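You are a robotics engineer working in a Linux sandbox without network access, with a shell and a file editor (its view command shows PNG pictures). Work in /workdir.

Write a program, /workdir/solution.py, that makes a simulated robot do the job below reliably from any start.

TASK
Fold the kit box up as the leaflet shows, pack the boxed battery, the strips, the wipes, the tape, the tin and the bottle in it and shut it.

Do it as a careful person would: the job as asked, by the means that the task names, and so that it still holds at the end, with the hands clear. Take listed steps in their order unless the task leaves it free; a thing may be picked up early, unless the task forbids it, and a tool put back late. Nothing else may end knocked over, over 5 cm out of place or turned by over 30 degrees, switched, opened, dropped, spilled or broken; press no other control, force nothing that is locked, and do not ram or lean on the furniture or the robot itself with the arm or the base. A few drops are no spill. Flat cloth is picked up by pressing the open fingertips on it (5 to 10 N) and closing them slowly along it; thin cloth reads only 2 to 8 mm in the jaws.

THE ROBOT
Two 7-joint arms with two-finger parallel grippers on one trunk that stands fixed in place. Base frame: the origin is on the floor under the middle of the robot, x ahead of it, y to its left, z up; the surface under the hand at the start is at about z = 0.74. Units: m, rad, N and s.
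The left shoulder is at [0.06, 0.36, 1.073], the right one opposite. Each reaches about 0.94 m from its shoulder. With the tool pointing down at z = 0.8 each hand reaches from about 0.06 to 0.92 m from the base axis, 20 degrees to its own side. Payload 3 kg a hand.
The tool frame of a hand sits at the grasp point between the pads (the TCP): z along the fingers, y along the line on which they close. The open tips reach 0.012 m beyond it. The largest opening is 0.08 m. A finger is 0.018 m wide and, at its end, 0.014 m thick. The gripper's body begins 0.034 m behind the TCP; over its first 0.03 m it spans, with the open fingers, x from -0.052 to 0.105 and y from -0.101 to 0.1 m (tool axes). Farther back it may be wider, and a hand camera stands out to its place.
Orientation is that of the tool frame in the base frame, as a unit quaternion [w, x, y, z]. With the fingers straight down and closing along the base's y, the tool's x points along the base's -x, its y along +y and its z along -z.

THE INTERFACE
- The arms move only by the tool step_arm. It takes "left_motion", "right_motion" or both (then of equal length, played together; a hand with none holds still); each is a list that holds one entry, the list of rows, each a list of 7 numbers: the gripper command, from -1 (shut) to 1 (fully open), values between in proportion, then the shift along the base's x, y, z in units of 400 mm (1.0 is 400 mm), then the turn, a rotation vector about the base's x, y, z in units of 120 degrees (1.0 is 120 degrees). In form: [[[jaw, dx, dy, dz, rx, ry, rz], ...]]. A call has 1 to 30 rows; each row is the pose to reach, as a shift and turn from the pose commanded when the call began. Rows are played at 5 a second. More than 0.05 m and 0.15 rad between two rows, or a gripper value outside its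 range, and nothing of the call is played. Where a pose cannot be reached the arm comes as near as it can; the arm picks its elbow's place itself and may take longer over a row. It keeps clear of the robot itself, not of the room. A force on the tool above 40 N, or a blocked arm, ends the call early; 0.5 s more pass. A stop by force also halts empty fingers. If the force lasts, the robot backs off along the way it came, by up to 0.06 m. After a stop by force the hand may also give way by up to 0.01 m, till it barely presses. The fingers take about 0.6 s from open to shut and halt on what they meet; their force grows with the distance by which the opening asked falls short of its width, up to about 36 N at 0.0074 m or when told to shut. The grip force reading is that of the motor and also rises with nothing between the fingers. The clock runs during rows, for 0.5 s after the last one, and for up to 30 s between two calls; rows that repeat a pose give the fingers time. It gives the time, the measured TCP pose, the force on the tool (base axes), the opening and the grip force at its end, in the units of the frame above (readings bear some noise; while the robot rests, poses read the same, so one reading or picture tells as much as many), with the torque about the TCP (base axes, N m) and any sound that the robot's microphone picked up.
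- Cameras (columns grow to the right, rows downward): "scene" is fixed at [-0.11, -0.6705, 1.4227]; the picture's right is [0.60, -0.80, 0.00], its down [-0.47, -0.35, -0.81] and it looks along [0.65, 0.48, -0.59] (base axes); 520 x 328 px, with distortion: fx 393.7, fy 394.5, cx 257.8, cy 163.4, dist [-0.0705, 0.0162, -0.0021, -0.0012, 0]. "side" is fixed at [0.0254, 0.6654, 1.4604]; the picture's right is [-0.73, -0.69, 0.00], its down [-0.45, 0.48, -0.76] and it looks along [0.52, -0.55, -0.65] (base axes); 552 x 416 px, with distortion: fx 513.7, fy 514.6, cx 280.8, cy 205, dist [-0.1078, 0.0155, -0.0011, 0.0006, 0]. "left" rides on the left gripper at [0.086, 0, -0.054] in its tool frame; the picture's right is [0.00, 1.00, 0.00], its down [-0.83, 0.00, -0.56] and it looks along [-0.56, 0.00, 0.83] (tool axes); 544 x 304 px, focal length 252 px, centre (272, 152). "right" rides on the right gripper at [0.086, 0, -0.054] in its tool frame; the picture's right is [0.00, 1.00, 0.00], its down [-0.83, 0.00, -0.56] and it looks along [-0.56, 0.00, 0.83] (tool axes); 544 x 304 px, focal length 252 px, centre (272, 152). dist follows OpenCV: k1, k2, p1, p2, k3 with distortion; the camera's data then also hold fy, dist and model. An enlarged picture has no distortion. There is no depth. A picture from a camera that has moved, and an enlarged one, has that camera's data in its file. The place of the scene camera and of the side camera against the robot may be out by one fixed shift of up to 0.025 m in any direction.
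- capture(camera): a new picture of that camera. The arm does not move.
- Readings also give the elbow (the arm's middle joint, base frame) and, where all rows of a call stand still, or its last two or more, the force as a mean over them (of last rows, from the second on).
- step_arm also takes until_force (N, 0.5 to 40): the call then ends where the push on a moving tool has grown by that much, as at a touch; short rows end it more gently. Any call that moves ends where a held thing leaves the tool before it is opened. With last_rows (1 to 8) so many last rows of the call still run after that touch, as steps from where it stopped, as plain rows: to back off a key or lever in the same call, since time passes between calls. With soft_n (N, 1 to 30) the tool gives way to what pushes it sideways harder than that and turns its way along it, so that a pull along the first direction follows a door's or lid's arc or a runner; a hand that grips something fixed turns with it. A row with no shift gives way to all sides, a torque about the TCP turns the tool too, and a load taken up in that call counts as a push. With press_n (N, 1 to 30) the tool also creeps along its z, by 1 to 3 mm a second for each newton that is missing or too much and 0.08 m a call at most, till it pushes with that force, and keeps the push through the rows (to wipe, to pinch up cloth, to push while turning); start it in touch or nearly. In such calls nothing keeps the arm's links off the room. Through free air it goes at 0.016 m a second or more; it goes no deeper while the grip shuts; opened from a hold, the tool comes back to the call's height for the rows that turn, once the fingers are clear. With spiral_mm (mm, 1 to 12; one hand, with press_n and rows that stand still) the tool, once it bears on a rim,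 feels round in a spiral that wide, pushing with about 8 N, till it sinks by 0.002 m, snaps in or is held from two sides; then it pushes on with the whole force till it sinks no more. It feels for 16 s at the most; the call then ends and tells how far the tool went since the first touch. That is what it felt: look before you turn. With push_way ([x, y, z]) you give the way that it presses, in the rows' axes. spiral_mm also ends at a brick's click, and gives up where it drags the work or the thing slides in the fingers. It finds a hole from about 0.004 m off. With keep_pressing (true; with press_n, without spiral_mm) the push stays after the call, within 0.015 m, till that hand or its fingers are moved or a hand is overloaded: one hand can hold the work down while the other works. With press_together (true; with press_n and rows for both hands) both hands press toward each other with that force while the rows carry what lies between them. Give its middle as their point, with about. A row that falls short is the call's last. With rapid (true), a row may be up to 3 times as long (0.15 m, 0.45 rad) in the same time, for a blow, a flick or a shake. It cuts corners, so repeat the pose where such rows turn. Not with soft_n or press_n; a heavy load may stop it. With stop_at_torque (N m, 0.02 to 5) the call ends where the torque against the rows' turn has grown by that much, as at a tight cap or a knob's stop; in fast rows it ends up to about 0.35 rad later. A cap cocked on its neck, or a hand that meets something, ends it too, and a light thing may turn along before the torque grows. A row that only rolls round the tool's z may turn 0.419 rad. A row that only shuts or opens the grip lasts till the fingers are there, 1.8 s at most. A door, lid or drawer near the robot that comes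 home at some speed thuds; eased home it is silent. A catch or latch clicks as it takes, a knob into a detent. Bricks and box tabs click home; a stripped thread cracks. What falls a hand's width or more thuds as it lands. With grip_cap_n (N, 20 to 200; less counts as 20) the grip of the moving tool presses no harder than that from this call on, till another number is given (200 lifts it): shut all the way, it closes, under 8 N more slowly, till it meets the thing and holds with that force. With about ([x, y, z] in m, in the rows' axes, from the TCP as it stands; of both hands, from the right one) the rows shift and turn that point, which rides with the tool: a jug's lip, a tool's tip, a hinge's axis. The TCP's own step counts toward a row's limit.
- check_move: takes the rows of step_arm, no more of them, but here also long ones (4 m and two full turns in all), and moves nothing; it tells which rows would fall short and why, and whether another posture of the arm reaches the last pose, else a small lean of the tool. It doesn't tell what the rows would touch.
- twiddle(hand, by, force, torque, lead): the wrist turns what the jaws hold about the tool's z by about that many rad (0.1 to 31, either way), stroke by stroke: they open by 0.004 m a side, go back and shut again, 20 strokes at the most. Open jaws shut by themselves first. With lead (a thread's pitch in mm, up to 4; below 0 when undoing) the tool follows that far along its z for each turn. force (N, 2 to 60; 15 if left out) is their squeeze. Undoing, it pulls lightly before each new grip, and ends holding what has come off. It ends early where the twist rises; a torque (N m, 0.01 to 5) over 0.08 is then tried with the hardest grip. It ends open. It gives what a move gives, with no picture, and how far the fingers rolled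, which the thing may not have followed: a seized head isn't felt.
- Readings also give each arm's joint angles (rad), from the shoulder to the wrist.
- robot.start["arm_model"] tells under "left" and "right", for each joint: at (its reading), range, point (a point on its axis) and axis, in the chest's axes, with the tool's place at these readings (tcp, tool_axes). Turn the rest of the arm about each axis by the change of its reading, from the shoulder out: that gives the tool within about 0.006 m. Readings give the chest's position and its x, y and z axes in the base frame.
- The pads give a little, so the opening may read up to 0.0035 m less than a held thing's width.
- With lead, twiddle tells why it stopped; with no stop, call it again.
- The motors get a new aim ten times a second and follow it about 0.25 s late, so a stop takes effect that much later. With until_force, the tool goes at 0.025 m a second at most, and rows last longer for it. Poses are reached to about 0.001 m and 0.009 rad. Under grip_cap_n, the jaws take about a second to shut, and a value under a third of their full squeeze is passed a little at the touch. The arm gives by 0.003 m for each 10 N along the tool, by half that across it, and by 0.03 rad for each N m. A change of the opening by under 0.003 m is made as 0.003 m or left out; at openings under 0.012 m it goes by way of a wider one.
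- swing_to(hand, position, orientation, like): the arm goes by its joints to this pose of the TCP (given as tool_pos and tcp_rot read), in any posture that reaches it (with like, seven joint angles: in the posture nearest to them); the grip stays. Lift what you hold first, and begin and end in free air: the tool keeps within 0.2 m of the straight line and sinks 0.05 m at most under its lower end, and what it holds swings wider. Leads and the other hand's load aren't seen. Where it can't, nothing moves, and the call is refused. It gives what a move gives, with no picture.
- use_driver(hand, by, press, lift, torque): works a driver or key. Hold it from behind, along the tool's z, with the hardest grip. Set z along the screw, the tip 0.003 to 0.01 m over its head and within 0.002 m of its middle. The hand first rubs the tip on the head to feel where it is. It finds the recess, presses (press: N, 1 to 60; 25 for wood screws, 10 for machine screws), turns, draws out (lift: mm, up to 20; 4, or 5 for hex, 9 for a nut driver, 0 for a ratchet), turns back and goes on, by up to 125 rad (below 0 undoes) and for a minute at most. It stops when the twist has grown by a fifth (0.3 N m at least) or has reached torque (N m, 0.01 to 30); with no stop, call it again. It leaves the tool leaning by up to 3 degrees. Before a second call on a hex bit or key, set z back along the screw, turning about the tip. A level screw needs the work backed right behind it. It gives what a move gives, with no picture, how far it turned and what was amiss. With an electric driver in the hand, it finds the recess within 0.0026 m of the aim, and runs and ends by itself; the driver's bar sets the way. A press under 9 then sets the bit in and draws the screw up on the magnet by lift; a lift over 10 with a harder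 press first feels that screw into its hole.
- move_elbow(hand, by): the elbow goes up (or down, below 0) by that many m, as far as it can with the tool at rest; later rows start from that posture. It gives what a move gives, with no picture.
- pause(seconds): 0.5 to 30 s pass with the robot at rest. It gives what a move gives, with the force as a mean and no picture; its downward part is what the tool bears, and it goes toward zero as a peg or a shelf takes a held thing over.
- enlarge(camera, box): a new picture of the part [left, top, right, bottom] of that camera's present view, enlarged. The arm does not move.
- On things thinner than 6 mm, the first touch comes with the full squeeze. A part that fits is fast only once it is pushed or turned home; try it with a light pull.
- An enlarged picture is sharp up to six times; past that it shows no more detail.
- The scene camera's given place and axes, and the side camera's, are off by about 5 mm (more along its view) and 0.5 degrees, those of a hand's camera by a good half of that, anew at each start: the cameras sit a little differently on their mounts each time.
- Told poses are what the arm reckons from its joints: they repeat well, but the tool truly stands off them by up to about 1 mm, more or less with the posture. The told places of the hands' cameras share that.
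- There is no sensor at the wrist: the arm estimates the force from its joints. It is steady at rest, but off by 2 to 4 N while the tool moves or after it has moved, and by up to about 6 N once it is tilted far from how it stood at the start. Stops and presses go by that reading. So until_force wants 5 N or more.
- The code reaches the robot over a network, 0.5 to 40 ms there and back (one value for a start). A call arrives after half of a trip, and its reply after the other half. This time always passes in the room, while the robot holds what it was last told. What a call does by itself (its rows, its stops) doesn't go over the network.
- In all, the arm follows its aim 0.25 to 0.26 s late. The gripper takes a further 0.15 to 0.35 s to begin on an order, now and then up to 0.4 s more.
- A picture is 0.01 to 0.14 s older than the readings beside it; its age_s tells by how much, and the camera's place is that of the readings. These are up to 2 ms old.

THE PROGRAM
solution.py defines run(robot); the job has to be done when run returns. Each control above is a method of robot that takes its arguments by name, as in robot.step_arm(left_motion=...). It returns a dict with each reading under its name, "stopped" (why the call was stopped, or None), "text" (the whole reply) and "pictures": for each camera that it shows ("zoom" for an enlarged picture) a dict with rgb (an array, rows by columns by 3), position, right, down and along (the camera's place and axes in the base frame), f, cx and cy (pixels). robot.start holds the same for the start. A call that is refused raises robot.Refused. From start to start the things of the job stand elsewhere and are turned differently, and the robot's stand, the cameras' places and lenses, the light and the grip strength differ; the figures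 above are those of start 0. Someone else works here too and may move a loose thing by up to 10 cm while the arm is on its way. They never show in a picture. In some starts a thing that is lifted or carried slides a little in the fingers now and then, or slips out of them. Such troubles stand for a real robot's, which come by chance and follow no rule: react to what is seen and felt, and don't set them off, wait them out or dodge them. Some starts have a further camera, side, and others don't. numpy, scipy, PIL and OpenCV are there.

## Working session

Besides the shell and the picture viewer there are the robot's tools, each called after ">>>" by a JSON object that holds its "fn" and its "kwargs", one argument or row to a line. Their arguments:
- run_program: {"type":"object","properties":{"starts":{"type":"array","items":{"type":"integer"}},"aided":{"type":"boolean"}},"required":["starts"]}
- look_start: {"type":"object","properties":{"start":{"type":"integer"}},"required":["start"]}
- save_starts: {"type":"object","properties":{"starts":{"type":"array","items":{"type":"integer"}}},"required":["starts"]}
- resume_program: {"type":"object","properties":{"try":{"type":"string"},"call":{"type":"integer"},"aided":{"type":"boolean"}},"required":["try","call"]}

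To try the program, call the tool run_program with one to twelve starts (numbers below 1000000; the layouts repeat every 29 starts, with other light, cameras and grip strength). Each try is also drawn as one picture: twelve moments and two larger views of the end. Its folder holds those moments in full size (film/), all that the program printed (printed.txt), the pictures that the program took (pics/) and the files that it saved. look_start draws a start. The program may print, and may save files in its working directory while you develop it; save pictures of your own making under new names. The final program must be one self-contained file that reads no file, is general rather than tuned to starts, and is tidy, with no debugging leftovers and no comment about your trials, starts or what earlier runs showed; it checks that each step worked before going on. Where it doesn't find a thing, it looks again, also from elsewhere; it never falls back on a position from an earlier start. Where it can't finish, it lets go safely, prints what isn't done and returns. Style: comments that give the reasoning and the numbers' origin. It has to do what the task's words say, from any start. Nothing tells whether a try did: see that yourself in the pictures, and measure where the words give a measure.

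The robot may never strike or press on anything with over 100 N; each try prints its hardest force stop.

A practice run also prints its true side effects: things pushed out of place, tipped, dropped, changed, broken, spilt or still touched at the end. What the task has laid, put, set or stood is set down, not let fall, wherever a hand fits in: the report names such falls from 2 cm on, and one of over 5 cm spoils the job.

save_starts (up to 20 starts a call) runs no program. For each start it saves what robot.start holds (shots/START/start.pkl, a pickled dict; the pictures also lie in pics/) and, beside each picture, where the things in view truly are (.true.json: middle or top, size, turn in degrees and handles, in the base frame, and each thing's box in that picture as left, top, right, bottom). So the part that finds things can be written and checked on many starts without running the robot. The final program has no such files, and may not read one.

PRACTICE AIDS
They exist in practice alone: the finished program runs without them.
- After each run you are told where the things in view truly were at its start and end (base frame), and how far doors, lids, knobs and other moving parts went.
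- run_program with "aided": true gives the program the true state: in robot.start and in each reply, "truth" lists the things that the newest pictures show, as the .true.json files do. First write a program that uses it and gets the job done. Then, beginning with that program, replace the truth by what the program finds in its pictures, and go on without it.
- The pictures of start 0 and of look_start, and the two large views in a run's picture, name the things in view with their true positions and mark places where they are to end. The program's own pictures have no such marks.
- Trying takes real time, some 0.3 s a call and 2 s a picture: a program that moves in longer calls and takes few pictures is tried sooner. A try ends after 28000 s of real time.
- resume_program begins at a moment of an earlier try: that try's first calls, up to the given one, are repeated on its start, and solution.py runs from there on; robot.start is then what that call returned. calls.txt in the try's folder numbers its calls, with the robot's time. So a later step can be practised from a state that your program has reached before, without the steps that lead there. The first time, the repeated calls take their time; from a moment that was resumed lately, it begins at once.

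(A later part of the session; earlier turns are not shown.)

```bash
cd /workdir; mkdir -p dev tmp; cat > dev/overview.py <<'E'
import pickle, json, numpy as np, cv2
from PIL import Image
for s in range(29):
    d=pickle.load(open(f'shots/{s}/start.pkl','rb'))
    t=json.load(open(f'shots/{s}/pics/000_scene.true.json'))['things']
    T={x['name']:x for x in t}
    b=T.get('kit box')
    print(s,list(d['pictures'].keys()),b['centre'],b['size'],b['yaw'],T['kit box inside']['size'], d['left_tool_pos'],d['right_tool_pos'])
    for x in t:
        if not x['name'].startswith('kit box'): print('     ',x['name'],x['centre'],x['size'],x['yaw'],x['tilt'])
    print('     ',[x['name'][8:] for x in t if x['name'].startswith('kit box')])
E
python3 dev/overview.py
```

```text
0 ['scene', 'right', 'left', 'side'] [0.446, -0.032, 0.741] [0.213, 0.178, 0.003] -158.0 [0.186, 0.141] [0.6518, 0.2152, 1.0344] [0.489, -0.3438, 1.0347]
      boxed battery [0.569, 0.376, 0.748] [0.102, 0.048, 0.017] -137.0 0
      strips [0.537, -0.457, 0.748] [0.07, 0.04, 0.016] -13.0 0
      wipes [0.529, 0.225, 0.749] [0.058, 0.046, 0.018] -56.0 0
      tape [0.355, -0.427, 0.75] [0.044, 0.044, 0.02] -60.0 0
      tin [0.647, 0.205, 0.749] [0.04, 0.04, 0.018] 153.0 0
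      bottle [0.628, -0.455, 0.749] [0.07, 0.03, 0.018] -126.0 0
      ['', 'inside', 'lid flap', 'right lid wing', 'lid', 'left front ear', 'right back ear', 'back wall', 'left lid wing', 'left side']
1 ['scene', 'right', 'left', 'side'] [0.546, 0.026, 0.741] [0.213, 0.178, 0.003] 169.0 [0.186, 0.141] [0.5904, 0.2473, 1.0135] [0.5791, -0.2798, 1.039]
      boxed battery [0.576, 0.39, 0.748] [0.102, 0.048, 0.017] -81.0 0
      strips [0.54, -0.396, 0.748] [0.07, 0.04, 0.016] -115.0 0
      wipes [0.756, 0.303, 0.749] [0.058, 0.046, 0.018] -137.0 0
      tape [0.548, -0.486, 0.75] [0.044, 0.044, 0.02] 85.0 0
      tin [0.516, 0.276, 0.749] [0.04, 0.04, 0.018] -22.0 0
      bottle [0.672, -0.427, 0.749] [0.07, 0.03, 0.018] -97.0 0
      ['', 'inside', 'inner wall', 'wall top', 'front wall', 'left lid wing', 'lid flap', 'lid', 'left front ear', 'right front ear']
2 ['scene', 'right', 'left', 'side'] [0.479, -0.077, 0.741] [0.213, 0.178, 0.003] 162.0 [0.186, 0.141] [0.4976, 0.1264, 1.0441] [0.4719, -0.2528, 1.0164]
      boxed battery [0.479, 0.267, 0.748] [0.102, 0.048, 0.017] -157.0 0
      strips [0.676, -0.276, 0.748] [0.07, 0.04, 0.016] 69.0 0
      wipes [0.599, 0.196, 0.749] [0.058, 0.046, 0.018] -37.0 0
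      tape [0.763, -0.325, 0.75] [0.044, 0.044, 0.02] 142.0 0
      tin [0.589, 0.323, 0.749] [0.04, 0.04, 0.018] -177.0 0
      bottle [0.476, -0.521, 0.749] [0.07, 0.03, 0.018] 172.0 0
      ['', 'inside', 'lid', 'back wall', 'left lid wing', 'left back ear', 'inner wall', 'wall top', 'front wall', 'lid flap']
3 ['scene', 'right', 'left', 'side'] [0.602, 0.13, 0.741] [0.213, 0.178, 0.003] 147.0 [0.186, 0.141] [0.5884, 0.3539, 0.9932] [0.5728, -0.1581, 1.0428]
      boxed battery [0.601, 0.416, 0.748] [0.102, 0.048, 0.017] -96.0 0
      strips [0.735, -0.381, 0.748] [0.07, 0.04, 0.016] 11.0 0
      wipes [0.689, 0.503, 0.749] [0.058, 0.046, 0.018] -4.0 0
      tape [0.646, -0.268, 0.75] [0.044, 0.044, 0.02] 79.0 0
      tin [0.724, 0.371, 0.749] [0.04, 0.04, 0.018] 97.0 0
      bottle [0.787, -0.267, 0.749] [0.07, 0.03, 0.018] -139.0 0
      ['', 'inside', 'right front ear', 'inner wall', 'wall top', 'front wall', 'left lid wing', 'right side', 'lid', 'left back ear']
4 ['scene', 'right', 'left', 'side'] [0.655, 0.051, 0.741] [0.213, 0.178, 0.003] 32.0 [0.186, 0.141] [0.6412, 0.2484, 0.9967] [0.5285, -0.2219, 0.9786]
      boxed battery [0.612, 0.437, 0.748] [0.102, 0.048, 0.017] -43.0 0
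      strips [0.799, -0.278, 0.748] [0.07, 0.04, 0.016] -91.0 0
      wipes [0.73, 0.357, 0.749] [0.058, 0.046, 0.018] -114.0 0
      tape [0.611, -0.301, 0.75] [0.044, 0.044, 0.02] 176.0 0
      tin [0.819, 0.348, 0.749] [0.04, 0.04, 0.018] -170.0 0
      bottle [0.569, -0.4, 0.749] [0.07, 0.03, 0.018] 76.0 0
      ['', 'inside', 'right lid wing', 'right back ear', 'left front ear', 'lid', 'back wall', 'lid flap', 'right side', 'left side']
5 ['scene', 'right', 'left', 'side'] [0.491, -0.049, 0.741] [0.213, 0.178, 0.003] 163.0 [0.186, 0.141] [0.4083, 0.0403, 1.0708] [0.4921, -0.3142, 1.0011]
      boxed battery [0.349, 0.221, 0.748] [0.102, 0.048, 0.017] -80.0 0
      strips [0.409, -0.486, 0.748] [0.07, 0.04, 0.016] 70.0 0
      wipes [0.472, 0.288, 0.749] [0.058, 0.046, 0.018] 24.0 0
      tape [0.439, -0.599, 0.75] [0.044, 0.044, 0.02] 175.0 0
      tin [0.61, 0.296, 0.749] [0.04, 0.04, 0.018] 35.0 0
      bottle [0.598, -0.411, 0.749] [0.07, 0.03, 0.018] 167.0 0
      ['', 'inside', 'left lid wing', 'lid', 'lid flap', 'left back ear', 'back wall', 'right lid wing', 'right front ear', 'right side']
6 ['scene', 'right', 'left', 'side'] [0.384, 0.058, 0.741] [0.213, 0.178, 0.003] -173.0 [0.186, 0.141] [0.5547, 0.2742, 0.9784] [0.5669, -0.1978, 1.0021]
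      boxed battery [0.395, 0.381, 0.748] [0.102, 0.048, 0.017] 59.0 0
      strips [0.531, -0.32, 0.748] [0.07, 0.04, 0.016] -177.0 0
      wipes [0.555, 0.391, 0.749] [0.058, 0.046, 0.018] -144.0 0
      tape [0.284, -0.386, 0.75] [0.044, 0.044, 0.02] -44.0 0
      tin [0.615, 0.3, 0.749] [0.04, 0.04, 0.018] -176.0 0
      bottle [0.575, -0.405, 0.749] [0.07, 0.03, 0.018] -44.0 0
      box leaflet [0.721, -0.103, 0.873] [0.42, 0.193, 0.265] -97.0 0
      ['', 'inside', 'left front ear', 'left lid wing', 'lid', 'lid flap', 'left back ear', 'inner wall', 'wall top']
7 ['scene', 'right', 'left', 'side'] [0.634, -0.064, 0.741] [0.213, 0.178, 0.003] 12.0 [0.186, 0.141] [0.6181, 0.1712, 1.0365] [0.6033, -0.2172, 1.0813]
      boxed battery [0.499, 0.341, 0.748] [0.102, 0.048, 0.017] -179.0 0
      strips [0.649, -0.42, 0.748] [0.07, 0.04, 0.016] -175.0 0
      wipes [0.85, 0.395, 0.749] [0.058, 0.046, 0.018] -130.0 0
      tape [0.473, -0.42, 0.75] [0.044, 0.044, 0.02] 83.0 0
      tin [0.625, 0.399, 0.749] [0.04, 0.04, 0.018] 147.0 0
      bottle [0.508, -0.31, 0.749] [0.07, 0.03, 0.018] 119.0 0
      ['', 'inside', 'lid', 'right lid wing', 'lid flap', 'back wall', 'left lid wing', 'right back ear', 'wall top', 'inner wall']
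8 ['scene', 'right', 'left', 'side'] [0.549, 0.063, 0.741] [0.213, 0.178, 0.003] 160.0 [0.186, 0.141] [0.5668, 0.2035, 1.0321] [0.5131, -0.229, 1.0665]
      boxed battery [0.433, 0.407, 0.748] [0.102, 0.048, 0.017] -141.0 0
      strips [0.693, -0.464, 0.748] [0.07, 0.04, 0.016] 87.0 0
      wipes [0.812, 0.311, 0.749] [0.058, 0.046, 0.018] -90.0 0
      tape [0.525, -0.369, 0.75] [0.044, 0.044, 0.02] 156.0 0
      tin [0.378, 0.248, 0.749] [0.04, 0.04, 0.018] -166.0 0
      bottle [0.757, -0.341, 0.749] [0.07, 0.03, 0.018] 87.0 0
      ['', 'inside', 'wall top', 'front wall', 'inner wall', 'right front ear', 'left front ear', 'lid flap', 'left lid wing', 'right side']
9 ['scene', 'right', 'left', 'side'] [0.557, -0.045, 0.741] [0.213, 0.178, 0.003] 175.0 [0.186, 0.141] [0.528, 0.1216, 1.0307] [0.5225, -0.4278, 1.039]
      boxed battery [0.563, 0.337, 0.748] [0.102, 0.048, 0.017] -74.0 0
      strips [0.58, -0.508, 0.748] [0.07, 0.04, 0.016] 83.0 0
      wipes [0.436, 0.257, 0.749] [0.058, 0.046, 0.018] -98.0 0
      tape [0.468, -0.432, 0.75] [0.044, 0.044, 0.02] 93.0 0
      tin [0.694, 0.17, 0.749] [0.04, 0.04, 0.018] 101.0 0
      bottle [0.5, -0.552, 0.749] [0.07, 0.03, 0.018] 30.0 0
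      ['', 'inside', 'inner wall', 'wall top', 'front wall', 'lid flap', 'right front ear', 'lid', 'left front ear', 'right side']
10 ['scene', 'right', 'left', 'side'] [0.471, -0.076, 0.741] [0.213, 0.178, 0.003] -174.0 [0.186, 0.141] [0.4827, 0.0444, 1.0239] [0.4266, -0.3736, 1.0165]
      boxed battery [0.339, 0.248, 0.748] [0.102, 0.048, 0.017] 20.0 0
      strips [0.426, -0.597, 0.748] [0.07, 0.04, 0.016] 134.0 0
      wipes [0.453, 0.233, 0.749] [0.058, 0.046, 0.018] 148.0 0
      tape [0.448, -0.504, 0.75] [0.044, 0.044, 0.02] -108.0 0
      tin [0.605, 0.198, 0.749] [0.04, 0.04, 0.018] 109.0 0
      bottle [0.571, -0.525, 0.749] [0.07, 0.03, 0.018] -150.0 0
      ['', 'inside', 'front wall', 'wall top', 'right lid wing', 'lid flap', 'inner wall', 'lid', 'left front ear', 'right front ear']
11 ['scene', 'right', 'left', 'side'] [0.483, 0.124, 0.741] [0.213, 0.178, 0.003] 178.0 [0.186, 0.141] [0.5497, 0.3188, 1.0728] [0.557, -0.1584, 1.0808]
      boxed battery [0.723, 0.428, 0.748] [0.102, 0.048, 0.017] -13.0 0
      strips [0.671, -0.378, 0.748] [0.07, 0.04, 0.016] 90.0 0
      wipes [0.601, 0.38, 0.749] [0.058, 0.046, 0.018] 157.0 0
      tape [0.579, -0.272, 0.75] [0.044, 0.044, 0.02] -169.0 0
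      tin [0.461, 0.417, 0.749] [0.04, 0.04, 0.018] -79.0 0
      bottle [0.393, -0.352, 0.749] [0.07, 0.03, 0.018] 70.0 0
      ['', 'inside', 'inner wall', 'wall top', 'left lid wing', 'front wall', 'left front ear', 'lid flap', 'lid', 'left back ear']
12 ['scene', 'right', 'left', 'side'] [0.507, 0.083, 0.742] [0.213, 0.178, 0.003] 155.0 [0.186, 0.141] [0.6136, 0.2405, 1.0122] [0.4815, -0.1794, 1.0686]
      boxed battery [0.44, 0.413, 0.748] [0.102, 0.048, 0.017] 34.0 0
      strips [0.45, -0.421, 0.748] [0.07, 0.04, 0.016] 61.0 0
      wipes [0.667, 0.324, 0.749] [0.058, 0.046, 0.018] 60.0 0
      tape [0.488, -0.509, 0.75] [0.044, 0.044, 0.02] 145.0 0
      tin [0.578, 0.434, 0.749] [0.04, 0.04, 0.018] -131.0 0
      bottle [0.583, -0.419, 0.749] [0.07, 0.03, 0.018] 139.0 0
      box leaflet [0.785, 0.035, 0.873] [0.42, 0.193, 0.265] -96.0 0
      ['', 'inside', 'inner wall', 'wall top', 'front wall', 'left front ear', 'right front ear', 'left lid wing', 'lid']
13 ['scene', 'right', 'left', 'side'] [0.539, 0.025, 0.741] [0.213, 0.178, 0.003] -157.0 [0.186, 0.141] [0.571, 0.251, 0.9834] [0.6591, -0.1712, 1.0079]
      boxed battery [0.667, 0.312, 0.748] [0.102, 0.048, 0.017] -70.0 0
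      strips [0.84, -0.238, 0.748] [0.07, 0.04, 0.016] -173.0 0
      wipes [0.487, 0.377, 0.749] [0.058, 0.046, 0.018] -10.0 0
      tape [0.461, -0.293, 0.75] [0.044, 0.044, 0.02] -123.0 0
      tin [0.527, 0.474, 0.749] [0.04, 0.04, 0.018] 70.0 0
      bottle [0.608, -0.38, 0.749] [0.07, 0.03, 0.018] 107.0 0
      ['', 'inside', 'left front ear', 'lid', 'inner wall', 'wall top', 'left lid wing', 'front wall', 'lid flap', 'back wall']
14 ['scene', 'right', 'left', 'side'] [0.49, -0.039, 0.741] [0.213, 0.178, 0.003] -156.0 [0.186, 0.141] [0.5633, 0.1898, 1.0152] [0.4748, -0.2181, 0.9966]
      boxed battery [0.624, 0.322, 0.748] [0.102, 0.048, 0.017] -1.0 0
      strips [0.757, -0.367, 0.748] [0.07, 0.04, 0.016] -58.0 0
      wipes [0.736, 0.315, 0.749] [0.058, 0.046, 0.018] -80.0 0
      tape [0.402, -0.34, 0.75] [0.044, 0.044, 0.02] 12.0 0
      tin [0.464, 0.224, 0.749] [0.04, 0.04, 0.018] -71.0 0
      bottle [0.47, -0.441, 0.749] [0.07, 0.03, 0.018] 133.0 0
      ['', 'inside', 'right back ear', 'right lid wing', 'back wall', 'lid', 'left front ear', 'right side', 'inner wall', 'lid flap']
15 ['scene', 'right', 'left', 'side'] [0.5, -0.026, 0.741] [0.213, 0.178, 0.003] 166.0 [0.186, 0.141] [0.5805, 0.1109, 1.053] [0.4401, -0.3463, 0.9889]
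      boxed battery [0.379, 0.337, 0.748] [0.102, 0.048, 0.017] -161.0 0
      strips [0.614, -0.402, 0.748] [0.07, 0.04, 0.016] 168.0 0
      wipes [0.56, 0.228, 0.749] [0.058, 0.046, 0.018] -9.0 0
      tape [0.387, -0.454, 0.75] [0.044, 0.044, 0.02] 77.0 0
      tin [0.445, 0.24, 0.749] [0.04, 0.04, 0.018] -26.0 0
      bottle [0.45, -0.582, 0.749] [0.07, 0.03, 0.018] -73.0 0
      box leaflet [0.788, 0.008, 0.873] [0.42, 0.193, 0.265] -91.0 0
      ['', 'inside', 'lid flap', 'lid', 'left lid wing', 'right lid wing', 'wall top', 'inner wall', 'front wall']
16 ['scene', 'right', 'left', 'side'] [0.593, 0.012, 0.741] [0.213, 0.178, 0.003] 180.0 [0.186, 0.141] [0.6257, 0.2608, 1.0754] [0.5926, -0.3216, 0.9718]
      boxed battery [0.48, 0.324, 0.748] [0.102, 0.048, 0.017] 20.0 0
      strips [0.586, -0.398, 0.748] [0.07, 0.04, 0.016] 163.0 0
      wipes [0.604, 0.345, 0.749] [0.058, 0.046, 0.018] -67.0 0
      tape [0.477, -0.376, 0.75] [0.044, 0.044, 0.02] -120.0 0
      tin [0.77, 0.323, 0.749] [0.04, 0.04, 0.018] 167.0 0
      bottle [0.746, -0.332, 0.749] [0.07, 0.03, 0.018] 89.0 0
      ['', 'inside', 'lid flap', 'lid', 'left lid wing', 'right lid wing', 'back wall', 'inner wall', 'left back ear', 'right back ear']
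17 ['scene', 'right', 'left', 'side'] [0.572, -0.021, 0.741] [0.213, 0.178, 0.003] -154.0 [0.186, 0.141] [0.4981, 0.1275, 0.9993] [0.4775, -0.2764, 1.0387]
      boxed battery [0.485, 0.414, 0.748] [0.102, 0.048, 0.017] -77.0 0
      strips [0.617, -0.448, 0.748] [0.07, 0.04, 0.016] -88.0 0
      wipes [0.542, 0.274, 0.749] [0.058, 0.046, 0.018] -88.0 0
      tape [0.51, -0.484, 0.75] [0.044, 0.044, 0.02] -149.0 0
      tin [0.7, 0.37, 0.749] [0.04, 0.04, 0.018] 148.0 0
      bottle [0.862, -0.393, 0.749] [0.07, 0.03, 0.018] 41.0 0
      ['', 'inside', 'inner wall', 'wall top', 'front wall', 'right front ear', 'left front ear', 'right lid wing', 'right back ear', 'right side']
18 ['scene', 'right', 'left', 'side'] [0.449, 0.016, 0.741] [0.213, 0.178, 0.003] 174.0 [0.186, 0.141] [0.6387, 0.2157, 0.981] [0.4794, -0.2486, 0.9785]
      boxed battery [0.364, 0.314, 0.748] [0.102, 0.048, 0.017] 171.0 0
      strips [0.695, -0.348, 0.748] [0.07, 0.04, 0.016] 64.0 0
      wipes [0.497, 0.313, 0.749] [0.058, 0.046, 0.018] -29.0 0
      tape [0.602, -0.372, 0.75] [0.044, 0.044, 0.02] -111.0 0
      tin [0.602, 0.235, 0.749] [0.04, 0.04, 0.018] 112.0 0
      bottle [0.31, -0.384, 0.749] [0.07, 0.03, 0.018] 39.0 0
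      ['', 'inside', 'lid', 'left lid wing', 'lid flap', 'left front ear', 'back wall', 'left back ear', 'inner wall', 'right lid wing']
19 ['scene', 'right', 'left', 'side'] [0.551, 0.086, 0.741] [0.213, 0.178, 0.003] -167.0 [0.186, 0.141] [0.6083, 0.2695, 1.0569] [0.4973, -0.1528, 1.0396]
      boxed battery [0.523, 0.421, 0.748] [0.102, 0.048, 0.017] 29.0 0
      strips [0.524, -0.382, 0.748] [0.07, 0.04, 0.016] -125.0 0
      wipes [0.676, 0.392, 0.749] [0.058, 0.046, 0.018] -82.0 0
      tape [0.519, -0.494, 0.75] [0.044, 0.044, 0.02] 114.0 0
      tin [0.388, 0.369, 0.749] [0.04, 0.04, 0.018] -28.0 0
      bottle [0.709, -0.324, 0.749] [0.07, 0.03, 0.018] 89.0 0
      ['', 'inside', 'right lid wing', 'lid', 'right back ear', 'left front ear', 'inner wall', 'wall top', 'front wall', 'lid flap']
20 ['scene', 'right', 'left', 'side'] [0.523, 0.017, 0.741] [0.213, 0.178, 0.003] -171.0 [0.186, 0.141] [0.5363, 0.1683, 0.9932] [0.6172, -0.2112, 1.0043]
      boxed battery [0.409, 0.316, 0.748] [0.102, 0.048, 0.017] 124.0 0
      strips [0.534, -0.42, 0.748] [0.07, 0.04, 0.016] 76.0 0
      wipes [0.623, 0.318, 0.749] [0.058, 0.046, 0.018] 34.0 0
      tape [0.384, -0.314, 0.75] [0.044, 0.044, 0.02] -172.0 0
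      tin [0.521, 0.334, 0.749] [0.04, 0.04, 0.018] 56.0 0
      bottle [0.439, -0.364, 0.749] [0.07, 0.03, 0.018] 90.0 0
      ['', 'inside', 'wall top', 'inner wall', 'front wall', 'lid', 'left lid wing', 'left front ear', 'lid flap', 'back wall']
21 ['scene', 'right', 'left', 'side'] [0.62, -0.005, 0.741] [0.213, 0.178, 0.003] -161.0 [0.186, 0.141] [0.598, 0.2791, 1.0338] [0.4931, -0.16, 1.0364]
      boxed battery [0.463, 0.497, 0.748] [0.102, 0.048, 0.017] -86.0 0
      strips [0.451, -0.364, 0.748] [0.07, 0.04, 0.016] 74.0 0
      wipes [0.755, 0.345, 0.749] [0.058, 0.046, 0.018] 163.0 0
      tape [0.669, -0.463, 0.75] [0.044, 0.044, 0.02] 81.0 0
      tin [0.573, 0.367, 0.749] [0.04, 0.04, 0.018] -37.0 0
      bottle [0.481, -0.251, 0.749] [0.07, 0.03, 0.018] -62.0 0
      ['', 'inside', 'right back ear', 'right side', 'inner wall', 'right lid wing', 'wall top', 'left front ear', 'back wall', 'front wall']
22 ['scene', 'right', 'left', 'side'] [0.55, 0.13, 0.741] [0.213, 0.178, 0.003] 142.0 [0.186, 0.141] [0.5851, 0.3624, 1.0536] [0.6023, -0.2375, 0.9911]
      boxed battery [0.643, 0.358, 0.748] [0.102, 0.048, 0.017] -24.0 0
      strips [0.551, -0.255, 0.748] [0.07, 0.04, 0.016] -170.0 0
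      wipes [0.849, 0.234, 0.749] [0.058, 0.046, 0.018] 141.0 0
      tape [0.504, -0.382, 0.75] [0.044, 0.044, 0.02] -46.0 0
      tin [0.811, 0.398, 0.749] [0.04, 0.04, 0.018] 88.0 0
      bottle [0.473, -0.239, 0.749] [0.07, 0.03, 0.018] -91.0 0
      box leaflet [0.88, -0.09, 0.873] [0.42, 0.193, 0.265] -102.0 0
      ['', 'inside', 'left lid wing', 'left back ear', 'right front ear', 'inner wall', 'wall top', 'front wall', 'lid']
23 ['scene', 'right', 'left', 'side'] [0.485, 0.023, 0.741] [0.213, 0.178, 0.003] 159.0 [0.186, 0.141] [0.5879, 0.2161, 0.9982] [0.4468, -0.2708, 0.9815]
      boxed battery [0.574, 0.259, 0.748] [0.102, 0.048, 0.017] 175.0 0
      strips [0.489, -0.477, 0.748] [0.07, 0.04, 0.016] -64.0 0
      wipes [0.554, 0.38, 0.749] [0.058, 0.046, 0.018] 107.0 0
      tape [0.358, -0.352, 0.75] [0.044, 0.044, 0.02] -18.0 0
      tin [0.339, 0.232, 0.749] [0.04, 0.04, 0.018] -165.0 0
      bottle [0.615, -0.427, 0.749] [0.07, 0.03, 0.018] 113.0 0
      ['', 'inside', 'left lid wing', 'lid flap', 'lid', 'inner wall', 'wall top', 'front wall', 'left front ear', 'left back ear']
24 ['scene', 'right', 'left', 'side'] [0.54, -0.055, 0.741] [0.213, 0.178, 0.003] 178.0 [0.186, 0.141] [0.5692, 0.165, 1.0216] [0.4765, -0.2894, 0.9789]
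      boxed battery [0.885, 0.107, 0.748] [0.102, 0.048, 0.017] 117.0 0
      strips [0.638, -0.566, 0.748] [0.07, 0.04, 0.016] -31.0 0
      wipes [0.61, 0.209, 0.749] [0.058, 0.046, 0.018] 32.0 0
      tape [0.536, -0.47, 0.75] [0.044, 0.044, 0.02] 71.0 0
      tin [0.479, 0.349, 0.749] [0.04, 0.04, 0.018] 94.0 0
      bottle [0.418, -0.393, 0.749] [0.07, 0.03, 0.018] -64.0 0
      ['', 'inside', 'lid', 'right lid wing', 'lid flap', 'back wall', 'right back ear', 'inner wall', 'wall top', 'left lid wing']
25 ['scene', 'right', 'left', 'side'] [0.512, 0.006, 0.741] [0.213, 0.178, 0.003] -175.0 [0.186, 0.141] [0.5325, 0.1431, 1.0584] [0.532, -0.2499, 1.0811]
      boxed battery [0.358, 0.357, 0.748] [0.102, 0.048, 0.017] -61.0 0
      strips [0.551, -0.423, 0.748] [0.07, 0.04, 0.016] 120.0 0
      wipes [0.648, 0.294, 0.749] [0.058, 0.046, 0.018] 49.0 0
      tape [0.397, -0.51, 0.75] [0.044, 0.044, 0.02] -51.0 0
      tin [0.496, 0.251, 0.749] [0.04, 0.04, 0.018] 1.0 0
      bottle [0.361, -0.372, 0.749] [0.07, 0.03, 0.018] 123.0 0
      ['', 'inside', 'wall top', 'front wall', 'inner wall', 'left front ear', 'lid', 'lid flap', 'right front ear', 'left side']
26 ['scene', 'right', 'left', 'side'] [0.502, -0.076, 0.741] [0.213, 0.178, 0.003] -176.0 [0.186, 0.141] [0.6397, 0.2028, 1.007] [0.4981, -0.3004, 0.982]
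      boxed battery [0.571, 0.306, 0.748] [0.102, 0.048, 0.017] 74.0 0
      strips [0.83, -0.331, 0.748] [0.07, 0.04, 0.016] 58.0 0
      wipes [0.688, 0.237, 0.749] [0.058, 0.046, 0.018] 156.0 0
      tape [0.623, -0.463, 0.75] [0.044, 0.044, 0.02] 175.0 0
      tin [0.68, 0.346, 0.749] [0.04, 0.04, 0.018] 101.0 0
      bottle [0.502, -0.599, 0.749] [0.07, 0.03, 0.018] -96.0 0
      ['', 'inside', 'lid', 'right lid wing', 'lid flap', 'back wall', 'left lid wing', 'right back ear', 'left back ear', 'left front ear']
27 ['scene', 'right', 'left', 'side'] [0.453, 0.014, 0.741] [0.213, 0.178, 0.003] -156.0 [0.186, 0.141] [0.513, 0.1945, 1.0057] [0.5817, -0.3315, 0.9851]
      boxed battery [0.441, 0.456, 0.748] [0.102, 0.048, 0.017] -179.0 0
      strips [0.43, -0.436, 0.748] [0.07, 0.04, 0.016] -132.0 0
      wipes [0.563, 0.256, 0.749] [0.058, 0.046, 0.018] 59.0 0
      tape [0.343, -0.311, 0.75] [0.044, 0.044, 0.02] 47.0 0
      tin [0.389, 0.267, 0.749] [0.04, 0.04, 0.018] -154.0 0
      bottle [0.653, -0.38, 0.749] [0.07, 0.03, 0.018] 144.0 0
      ['', 'inside', 'lid flap', 'left front ear', 'lid', 'wall top', 'front wall', 'inner wall', 'left side', 'right lid wing']
28 ['scene', 'right', 'left', 'side'] [0.551, -0.063, 0.741] [0.213, 0.178, 0.003] 169.0 [0.186, 0.141] [0.5235, 0.1448, 1.0345] [0.5017, -0.3223, 1.0123]
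      boxed battery [0.583, 0.243, 0.748] [0.102, 0.048, 0.017] -140.0 0
      strips [0.613, -0.581, 0.748] [0.07, 0.04, 0.016] 38.0 0
      wipes [0.726, 0.186, 0.749] [0.058, 0.046, 0.018] 84.0 0
      tape [0.68, -0.477, 0.75] [0.044, 0.044, 0.02] -35.0 0
      tin [0.483, 0.334, 0.749] [0.04, 0.04, 0.018] -157.0 0
      bottle [0.491, -0.485, 0.749] [0.07, 0.03, 0.018] 175.0 0
      ['', 'inside', 'lid', 'lid flap', 'left lid wing', 'right lid wing', 'inner wall', 'wall top', 'back wall', 'right front ear']
```

```bash
cd /workdir; cat > dev/mont.py <<'E'
import pickle, numpy as np, cv2, sys
from PIL import Image
cam=sys.argv[1]; ss=[int(a) for a in sys.argv[3:]]
ims=[]
for s in ss:
    d=pickle.load(open(f'shots/{s}/start.pkl','rb'))
    if cam in d['pictures']:
        im=np.array(d['pictures'][cam]['rgb'],np.uint8)
    else: im=np.zeros((10,10,3),np.uint8)
    im=cv2.resize(im,(520,328)); cv2.putText(im,str(s),(5,20),0,0.7,(255,0,0),2)
    ims.append(im)
while len(ims)%3: ims.append(ims[0]*0)
Image.fromarray(np.vstack([np.hstack(ims[i:i+3]) for i in range(0,len(ims),3)])).save(sys.argv[2])
E
python3 dev/mont.py scene tmp/m1.png 0 1 2 3 4 5 6 7 8 9 10 11
```

```text
(no output)
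```

View /workdir/tmp/m1.png

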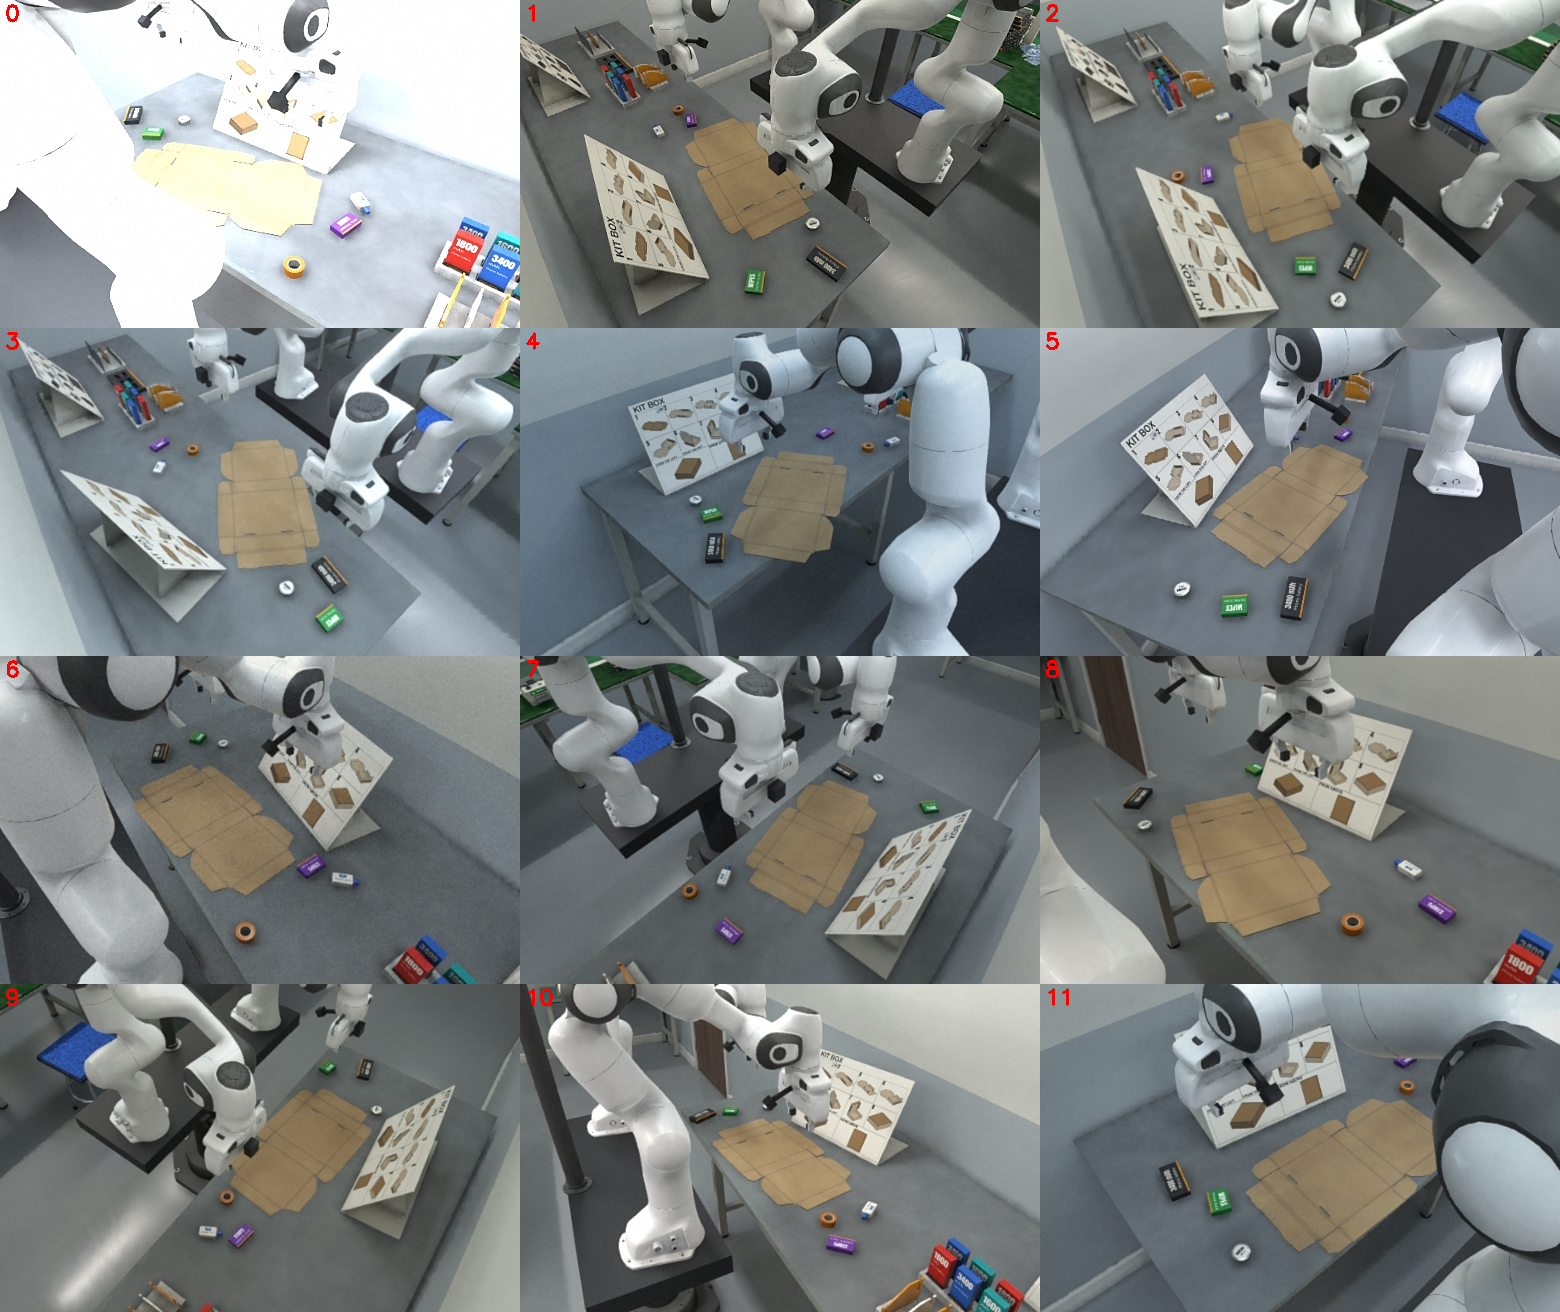

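```bash
cd /workdir; cat > dev/lib0.py <<'E'
import numpy as np, cv2, json, pickle
from scipy.spatial.transform import Rotation as Rot, Slerp
from PIL import Image

def quat_to_mat(q):
    return Rot.from_quat([q[1], q[2], q[3], q[0]]).as_matrix()
def mat_to_quat(R):
    q = Rot.from_matrix(R).as_quat(); return [float(q[3]), float(q[0]), float(q[1]), float(q[2])]
def rv(v): return Rot.from_rotvec(v).as_matrix()
def Rz(a): return rv([0, 0, a])
def Ry(a): return rv([0, a, 0])
def Rx(a): return rv([a, 0, 0])
DOWN = np.diag([-1.0, 1.0, -1.0])
D = np.pi / 180

class Bot:
    def __init__(s, robot):
        s.r = robot; s.last = robot.start; s.cmd = {}; s.jaw = {}
        for h in ('left', 'right'):
            s.cmd[h] = s.pose(h); s.jaw[h] = float(np.clip(s.last[h + '_opening'] / 0.04 - 1, -1, 1))
    def pose(s, h):
        return np.array(s.last[h + '_tool_pos'], float), quat_to_mat(s.last[h + '_tcp_rot'])
    def force(s, h): return np.array(s.last[h + '_wrist_force'])
    def rows(s, h, way):
        p0, R0 = s.cmd[h]
        return [[float(j)] + list((p - p0) / 0.4) + list(Rot.from_matrix(R @ R0.T).as_rotvec() / (120 * D)) for p, R, j in way]
    def play(s, ways, **kw):
        n = max(len(w) for w in ways.values())
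        ways = {h: w + [w[-1]] * (n - len(w)) for h, w in ways.items()}
        i = 0
        while i < n:
            k = min(n, i + 30)
            for h, w in ways.items():
                while k > i + 1 and max(Rot.from_matrix(x[1] @ s.cmd[h][1].T).magnitude() for x in w[i:k]) > 2.0: k -= 1
            args = {h + '_motion': [s.rows(h, w[i:k])] for h, w in ways.items()}
            s.last = s.r.step_arm(**args, **kw)
            for h, w in ways.items():
                s.jaw[h] = w[k - 1][2]
                s.cmd[h] = s.pose(h) if s.last['stopped'] or 'press_n' in kw or 'soft_n' in kw else (w[k - 1][0], w[k - 1][1])
            if s.last['stopped']: 
                print('STOP', s.last['stopped']); return False
            i = k
        return True
    def line(s, a, p, R=None, jaw=None, step=0.04, turn=0.14):
        p0, R0, j0 = a
        p = p0 if p is None else np.array(p, float); R = R0 if R is None else R; jaw = j0 if jaw is None else jaw
        w = Rot.from_matrix(R @ R0.T).as_rotvec()
        n = max(1, int(np.ceil(np.linalg.norm(p - p0) / step)), int(np.ceil(np.linalg.norm(w) / turn)))
        return [(p0 + (p - p0) * t, rv(w * t) @ R0, jaw) for t in np.arange(1, n + 1) / n]
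    def state(s, h): return (s.cmd[h][0], s.cmd[h][1], s.jaw[h])
    def go(s, h, p=None, R=None, jaw=None, step=0.04, turn=0.14, **kw):
        return s.play({h: s.line(s.state(h), p, R, jaw, step, turn)}, **kw)
def save(pic, name): Image.fromarray(np.array(pic['rgb'], np.uint8)).save(name)
E
cat > dev/x1.py <<'E'
def run(robot):
    b=Bot(robot)
    print(json.dumps(robot.start.get('truth')))
    b.go('left',[0.45,0.5,1.1],DOWN)
    # camera straight down: tool pitched 34 deg
    Rl=Ry(34.3*D)@DOWN
    b.go('right',[0.45,-0.07,1.12],Rl)
    print(b.last['text']); print(b.last['pictures'].keys())
    r=robot.capture(camera='right'); save(r['pictures']['right'],'top.png'); print(json.dumps(r.get('truth')))
    pickle.dump(r,open('top.pkl','wb'))
    for i,bx in enumerate([[0,0,181,152],[181,0,362,152],[362,0,544,152],[0,152,181,304],[181,152,362,304],[362,152,544,304]]):
        r=robot.enlarge(camera='right',box=bx); pickle.dump(r['pictures'],open(f'z{i}.pkl','wb'))
    print(r['text'])
    b.go('right',[0.58,0.0,1.05],Ry(-15*D)@DOWN)
    r=robot.capture(camera='right'); save(r['pictures']['right'],'leaf.png')
    for i,bx in enumerate([[130,0,410,240],[130,0,270,120],[270,0,410,120],[130,100,270,220],[270,100,410,220]]):
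        r=robot.enlarge(camera='right',box=bx); save(r['pictures']['zoom'],f'leaf{i}.png')
E
cat dev/lib0.py dev/x1.py > solution.py
```

```text
(no output)
```

>>> {"fn": "run_program", "kwargs": {
  "starts": [15],
  "aided": true
}}

```text
start 15: the program ran to its end; ended at 8 s after 16 calls; force stops 0; side effects: none; picture: runs/004_start15/film.png
truly, at the start (base frame, m): kit box middle [0.5, -0.026, 0.741], turned 166.0 degrees; boxed battery middle [0.379, 0.337, 0.748], turned -161.0 degrees; kit box inside top [0.5, -0.027, 0.743], turned 166.0 degrees; strips middle [0.614, -0.402, 0.748], turned 168.0 degrees; wipes middle [0.56, 0.228, 0.749], turned -9.0 degrees; tape middle [0.387, -0.454, 0.75], turned 77.0 degrees; tin middle [0.445, 0.24, 0.749], turned -26.0 degrees; bottle middle [0.45, -0.582, 0.749], turned -73.0 degrees; kit box lid flap middle [0.419, -0.343, 0.741], turned to 0.0 degrees (shut 90.0, open 0.0); kit box lid middle [0.445, -0.242, 0.741], turned to 0.0 degrees (shut 90.0, open 0.0); kit box left lid wing middle [0.562, -0.275, 0.741], turned to 0.0 degrees (shut 90.0, open 0.0); kit box right lid wing middle [0.326, -0.215, 0.741], turned to 0.0 degrees (shut 90.0, open 0.0); kit box wall top middle [0.535, 0.113, 0.741], turned to -0.0 degrees (shut 90.0, open 0.0); kit box inner wall middle [0.542, 0.14, 0.741], turned to -0.0 degrees (shut 90.0, open 0.0); kit box front wall middle [0.528, 0.085, 0.741], turned to -0.0 degrees (shut 90.0, open 0.0); box leaflet middle [0.788, 0.008, 0.873], turned -91.0 degrees
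truly, at the end (base frame, m): kit box middle [0.5, -0.026, 0.741], turned 166.0 degrees; boxed battery middle [0.379, 0.337, 0.748], turned -161.0 degrees; kit box inside top [0.5, -0.027, 0.743], turned 166.0 degrees; strips middle [0.614, -0.402, 0.748], turned 168.0 degrees; wipes middle [0.56, 0.228, 0.749], turned -9.0 degrees; tape middle [0.387, -0.454, 0.75], turned 77.0 degrees; tin middle [0.445, 0.24, 0.749], turned -26.0 degrees; bottle middle [0.45, -0.582, 0.749], turned -73.0 degrees; box leaflet middle [0.788, 0.008, 0.873], turned -91.0 degrees; kit box left side middle [0.628, -0.058, 0.741], turned to 0.0 degrees (shut 90.0, open 0.0); kit box left front ear middle [0.656, 0.053, 0.741], turned to -0.0 degrees (shut 90.0, open 0.0); kit box front wall middle [0.528, 0.085, 0.741], turned to -0.0 degrees (shut 90.0, open 0.0); kit box wall top middle [0.535, 0.113, 0.741], turned to -0.0 degrees (shut 90.0, open 0.0); kit box inner wall middle [0.542, 0.14, 0.741], turned to -0.0 degrees (shut 90.0, open 0.0); kit box left back ear middle [0.599, -0.168, 0.741], turned to 0.0 degrees (shut 90.0, open 0.0); kit box back wall middle [0.472, -0.136, 0.741], turned to -0.0 degrees (shut 90.0, open 0.0)
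truly, parts that move: kit box lid flap turns from 90 (shut) to 0 (open) degrees: 0 at the start, 0 to 0 on the way, 0 at the end; kit box lid turns from 90 (shut) to 0 (open) degrees: 0 at the start, 0 to 0 on the way, 0 at the end; kit box left lid wing turns from 90 (shut) to 0 (open) degrees: 0 at the start, 0 to 0 on the way, 0 at the end; kit box right lid wing turns from 90 (shut) to 0 (open) degrees: 0 at the start, 0 to 0 on the way, 0 at the end; kit box wall top turns from 90 (shut) to 0 (open) degrees: -0 at the start, -0 to -0 on the way, -0 at the end; kit box inner wall turns from 90 (shut) to 0 (open) degrees: -0 at the start, -0 to -0 on the way, -0 at the end; kit box front wall turns from 90 (shut) to 0 (open) degrees: -0 at the start, -0 to -0 on the way, -0 at the end; kit box back wall turns from 90 (shut) to 0 (open) degrees: -0 at the start, -0 to -0 on the way, -0 at the end
": [0.379, 0.337, 0.748], "size": [0.102, 0.048, 0.017], "yaw": -161.0, "tilt": 0, "foot_top_z": [0.74, 0.757]}, {"name": "kit box inside", "top": [0.5, -0.027, 0.743], "size": [0.186, 0.141], "yaw": 166.0}, {"name": "strips", "centre": [0.614, -0.402, 0.748], "size": [0.07, 0.04, 0.016], "yaw": 168.0, "tilt": 0, "foot_top_z": [0.74, 0.756]}, {"name": "wipes", "centre": [0.56, 0.228, 0.749], "size": [0.058, 0.046, 0.018], "yaw": -9.0, "tilt": 0, "foot_top_z": [0.74, 0.758]}, {"name": "tape", "centre": [0.387, -0.454, 0.75], "size": [0.044, 0.044, 0.02], "yaw": 77.0, "tilt": 0, "foot_top_z": [0.74, 0.76]}, {"name": "tin", "centre": [0.445, 0.24, 0.749], "size": [0.04, 0.04, 0.018], "yaw": -26.0, "tilt": 0, "foot_top_z": [0.74, 0.758]}, {"name": "bottle", "centre": [0.45, -0.582, 0.749], "size": [0.07, 0.03, 0.018], "yaw": -73.0, "tilt": 0, "foot_top_z": [0.74, 0.758]}, {"name":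 "kit box back wall", "centre": [0.472, -0.136, 0.741], "moves": "turns", "axis": [-0.97, 0.25, 0.0], "pivot": [0.478, -0.112, 0.741], "now": -0.0, "shut_open": [90.0, 0.0]}, {"name": "kit box right side", "centre": [0.372, 0.007, 0.741], "moves": "turns", "axis": [0.25, 0.97, 0.0], "pivot": [0.397, 0.001, 0.741], "now": 0.0, "shut_open": [90.0, 0.0]}, {"name": "kit box right back ear", "centre": [0.345, -0.103, 0.741], "handles": [[0.343, -0.125, 0.741]], "moves": "turns", "axis": [-0.97, 0.25, 0.0], "pivot": [0.351, -0.076, 0.741], "now": 0.0, "shut_open": [90.0, 0.0]}, {"name": "kit box lid", "centre": [0.445, -0.242, 0.741], "moves": "turns", "axis": [-0.97, 0.25, 0.0], "pivot": [0.466, -0.16, 0.741], "now": 0.0, "shut_open": [90.0, 0.0]}, {"name": "kit box front wall", "centre": [0.528, 0.085, 0.741], "moves": "turns", "axis": [0.97, -0.25, 0.0], "pivot": [0.522, 0.061, 0.741], "now": -0.0, "shut_open": [90.0, 0.0]}, {"name": "kit box left side", "centre": [0.628, -0.058, 0.741], "moves": "turns", "axis": [-0.25, -0.97, 0.0], "pivot": [0.603, -0.052, 0.741], "now": 0.0, "shut_open": [90.0, 0.0]}, {"name": "kit box left back ear", "centre": [0.599, -0.168, 0.741], "handles": [[0.584, -0.187, 0.741]], "moves": "turns", "axis": [-0.97, 0.25, 0.0], "pivot": [0.607, -0.141, 0.741], "now": 0.0, "shut_open": [90.0, 0.0]}, {"name": "kit box right lid wing", "centre": [0.326, -0.215, 0.741], "handles": [[0.309, -0.223, 0.741]], "moves": "turns", "axis": [0.25, 0.97, 0.0], "pivot": [0.346, -0.217, 0.741], "now": 0.0, "shut_open": [90.0, 0.0]}]
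2.00 times; it has an f, cx and cy of its own
```

```bash
cd /workdir; ls runs/004_start15 runs/004_start15/*/; cat runs/004_start15/calls.txt; grep -v '^\[{' runs/004_start15/printed.txt | cut -c1-300
```

```text
runs/004_start15:
calls.txt
film
film.png
leaf.png
leaf0.png
leaf1.png
leaf2.png
leaf3.png
leaf4.png
pics
printed.txt
solution.py
top.pkl
top.png
z0.pkl
z1.pkl
z2.pkl
z3.pkl
z4.pkl
z5.pkl

runs/004_start15/film/:
00_0s.png
01_0s.png
02_0s.png
03_5s.png
04_5s.png
05_5s.png
06_5s.png
07_5s.png
08_5s.png
09_8s.png
10_8s.png
11_8s.png

runs/004_start15/pics/:
000_left.json
000_left.png
000_right.json
000_right.png
000_scene.json
000_scene.png
000_side.json
000_side.png
004_right.json
004_right.png
005_zoom.json
005_zoom.png
006_zoom.json
006_zoom.png
007_zoom.json
007_zoom.png
008_zoom.json
008_zoom.png
009_zoom.json
009_zoom.png
010_zoom.json
010_zoom.png
012_right.json
012_right.png
013_zoom.json
013_zoom.png
014_zoom.json
014_zoom.png
015_zoom.json
015_zoom.png
016_zoom.json
016_zoom.png
017_zoom.json
017_zoom.png
1 2.8 s step_arm
2 5.0 s step_arm
3 5.1 s capture
4 5.2 s enlarge
5 5.3 s enlarge
6 5.3 s enlarge
7 5.3 s enlarge
8 5.4 s enlarge
9 5.4 s enlarge
10 7.4 s step_arm
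11 7.4 s capture
12 7.5 s enlarge
13 7.7 s enlarge
14 7.9 s enlarge
15 8.0 s enlarge
16 8.2 s enlarge
clock: 5.0
left_tool_pos: [0.4499, 0.5001, 1.0999]
left_tcp_rot: [0.0, -0.001, 1.0, 0.0]
left_wrist_force: [-0.7, -1.2, 0.0]
left_ft_torque: [0.14, -0.03, -0.02]
left_opening: 0.08
left_finger_force: 0.0
left_joint angles: [0.005, -0.454, -0.316, 2.435, -0.15, 1.145, -0.216]
left_elbow: [-0.008, 0.3859, 1.3911]
right_tool_pos: [0.4496, -0.07, 1.1199]
right_tcp_rot: [-0.293, -0.001, 0.956, 0.0]
right_wrist_force: [-0.2, -0.5, -0.7]
right_ft_torque: [-0.19, -0.02, -0.13]
right_opening: 0.08
right_finger_force: 0.1
right_joint angles: [0.225, 0.112, 0.302, 1.787, 0.262, 1.766, 0.515]
right_elbow: [0.1651, -0.3111, 1.3781]
right joints allow a turn about the tool's z of: [1.571, -4.189]
chest position: [0.0002, 0.0002, 1.0729]
chest axes: [[1.0, 0.0001, -0.0002], [-0.0001, 1.0, -0.0001], [0.0002, 0.0001, 1.0]]
dict_keys([])
2.00 times; it has an f, cx and cy of its own
```

View /workdir/runs/004_start15/film.png

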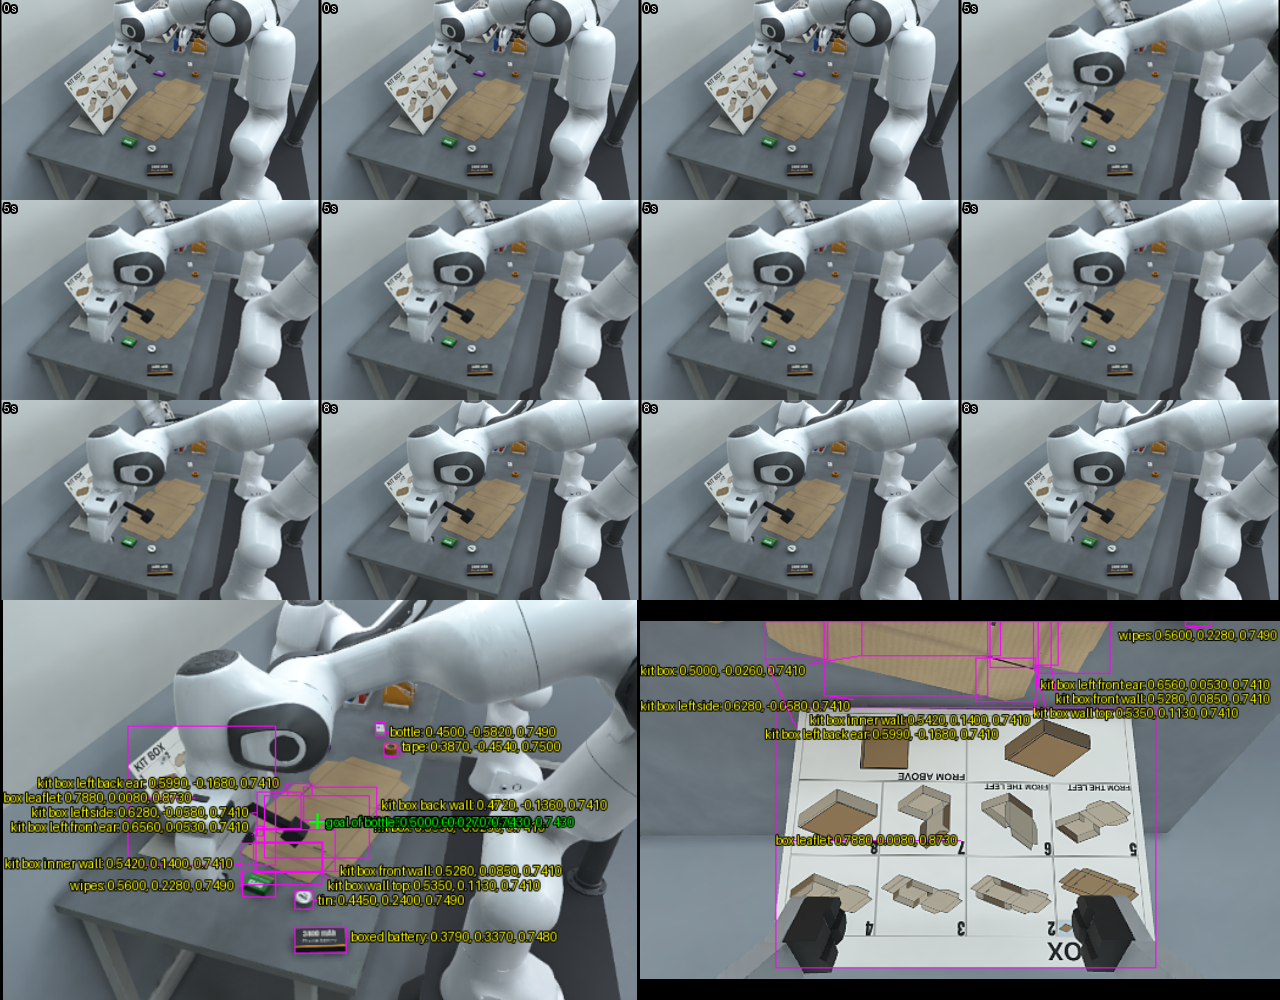

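```bash
cd /workdir/runs/004_start15; python3 -c "
from PIL import Image
for i in range(5): print(Image.open(f'leaf{i}.png').size)
a=[Image.open(f'leaf{i}.png').rotate(180) for i in (4,3)]
W=Image.new('RGB',(a[0].width*2,a[0].height))
W.paste(a[0],(0,0));W.paste(a[1],(a[0].width,0));W.save('/workdir/tmp/l.png')
Image.open('top.png').resize((1088,608),Image.LANCZOS).save('/workdir/tmp/t.png')
"
```

```text
(544, 304)
(544, 304)
(544, 304)
(544, 304)
(544, 304)
```

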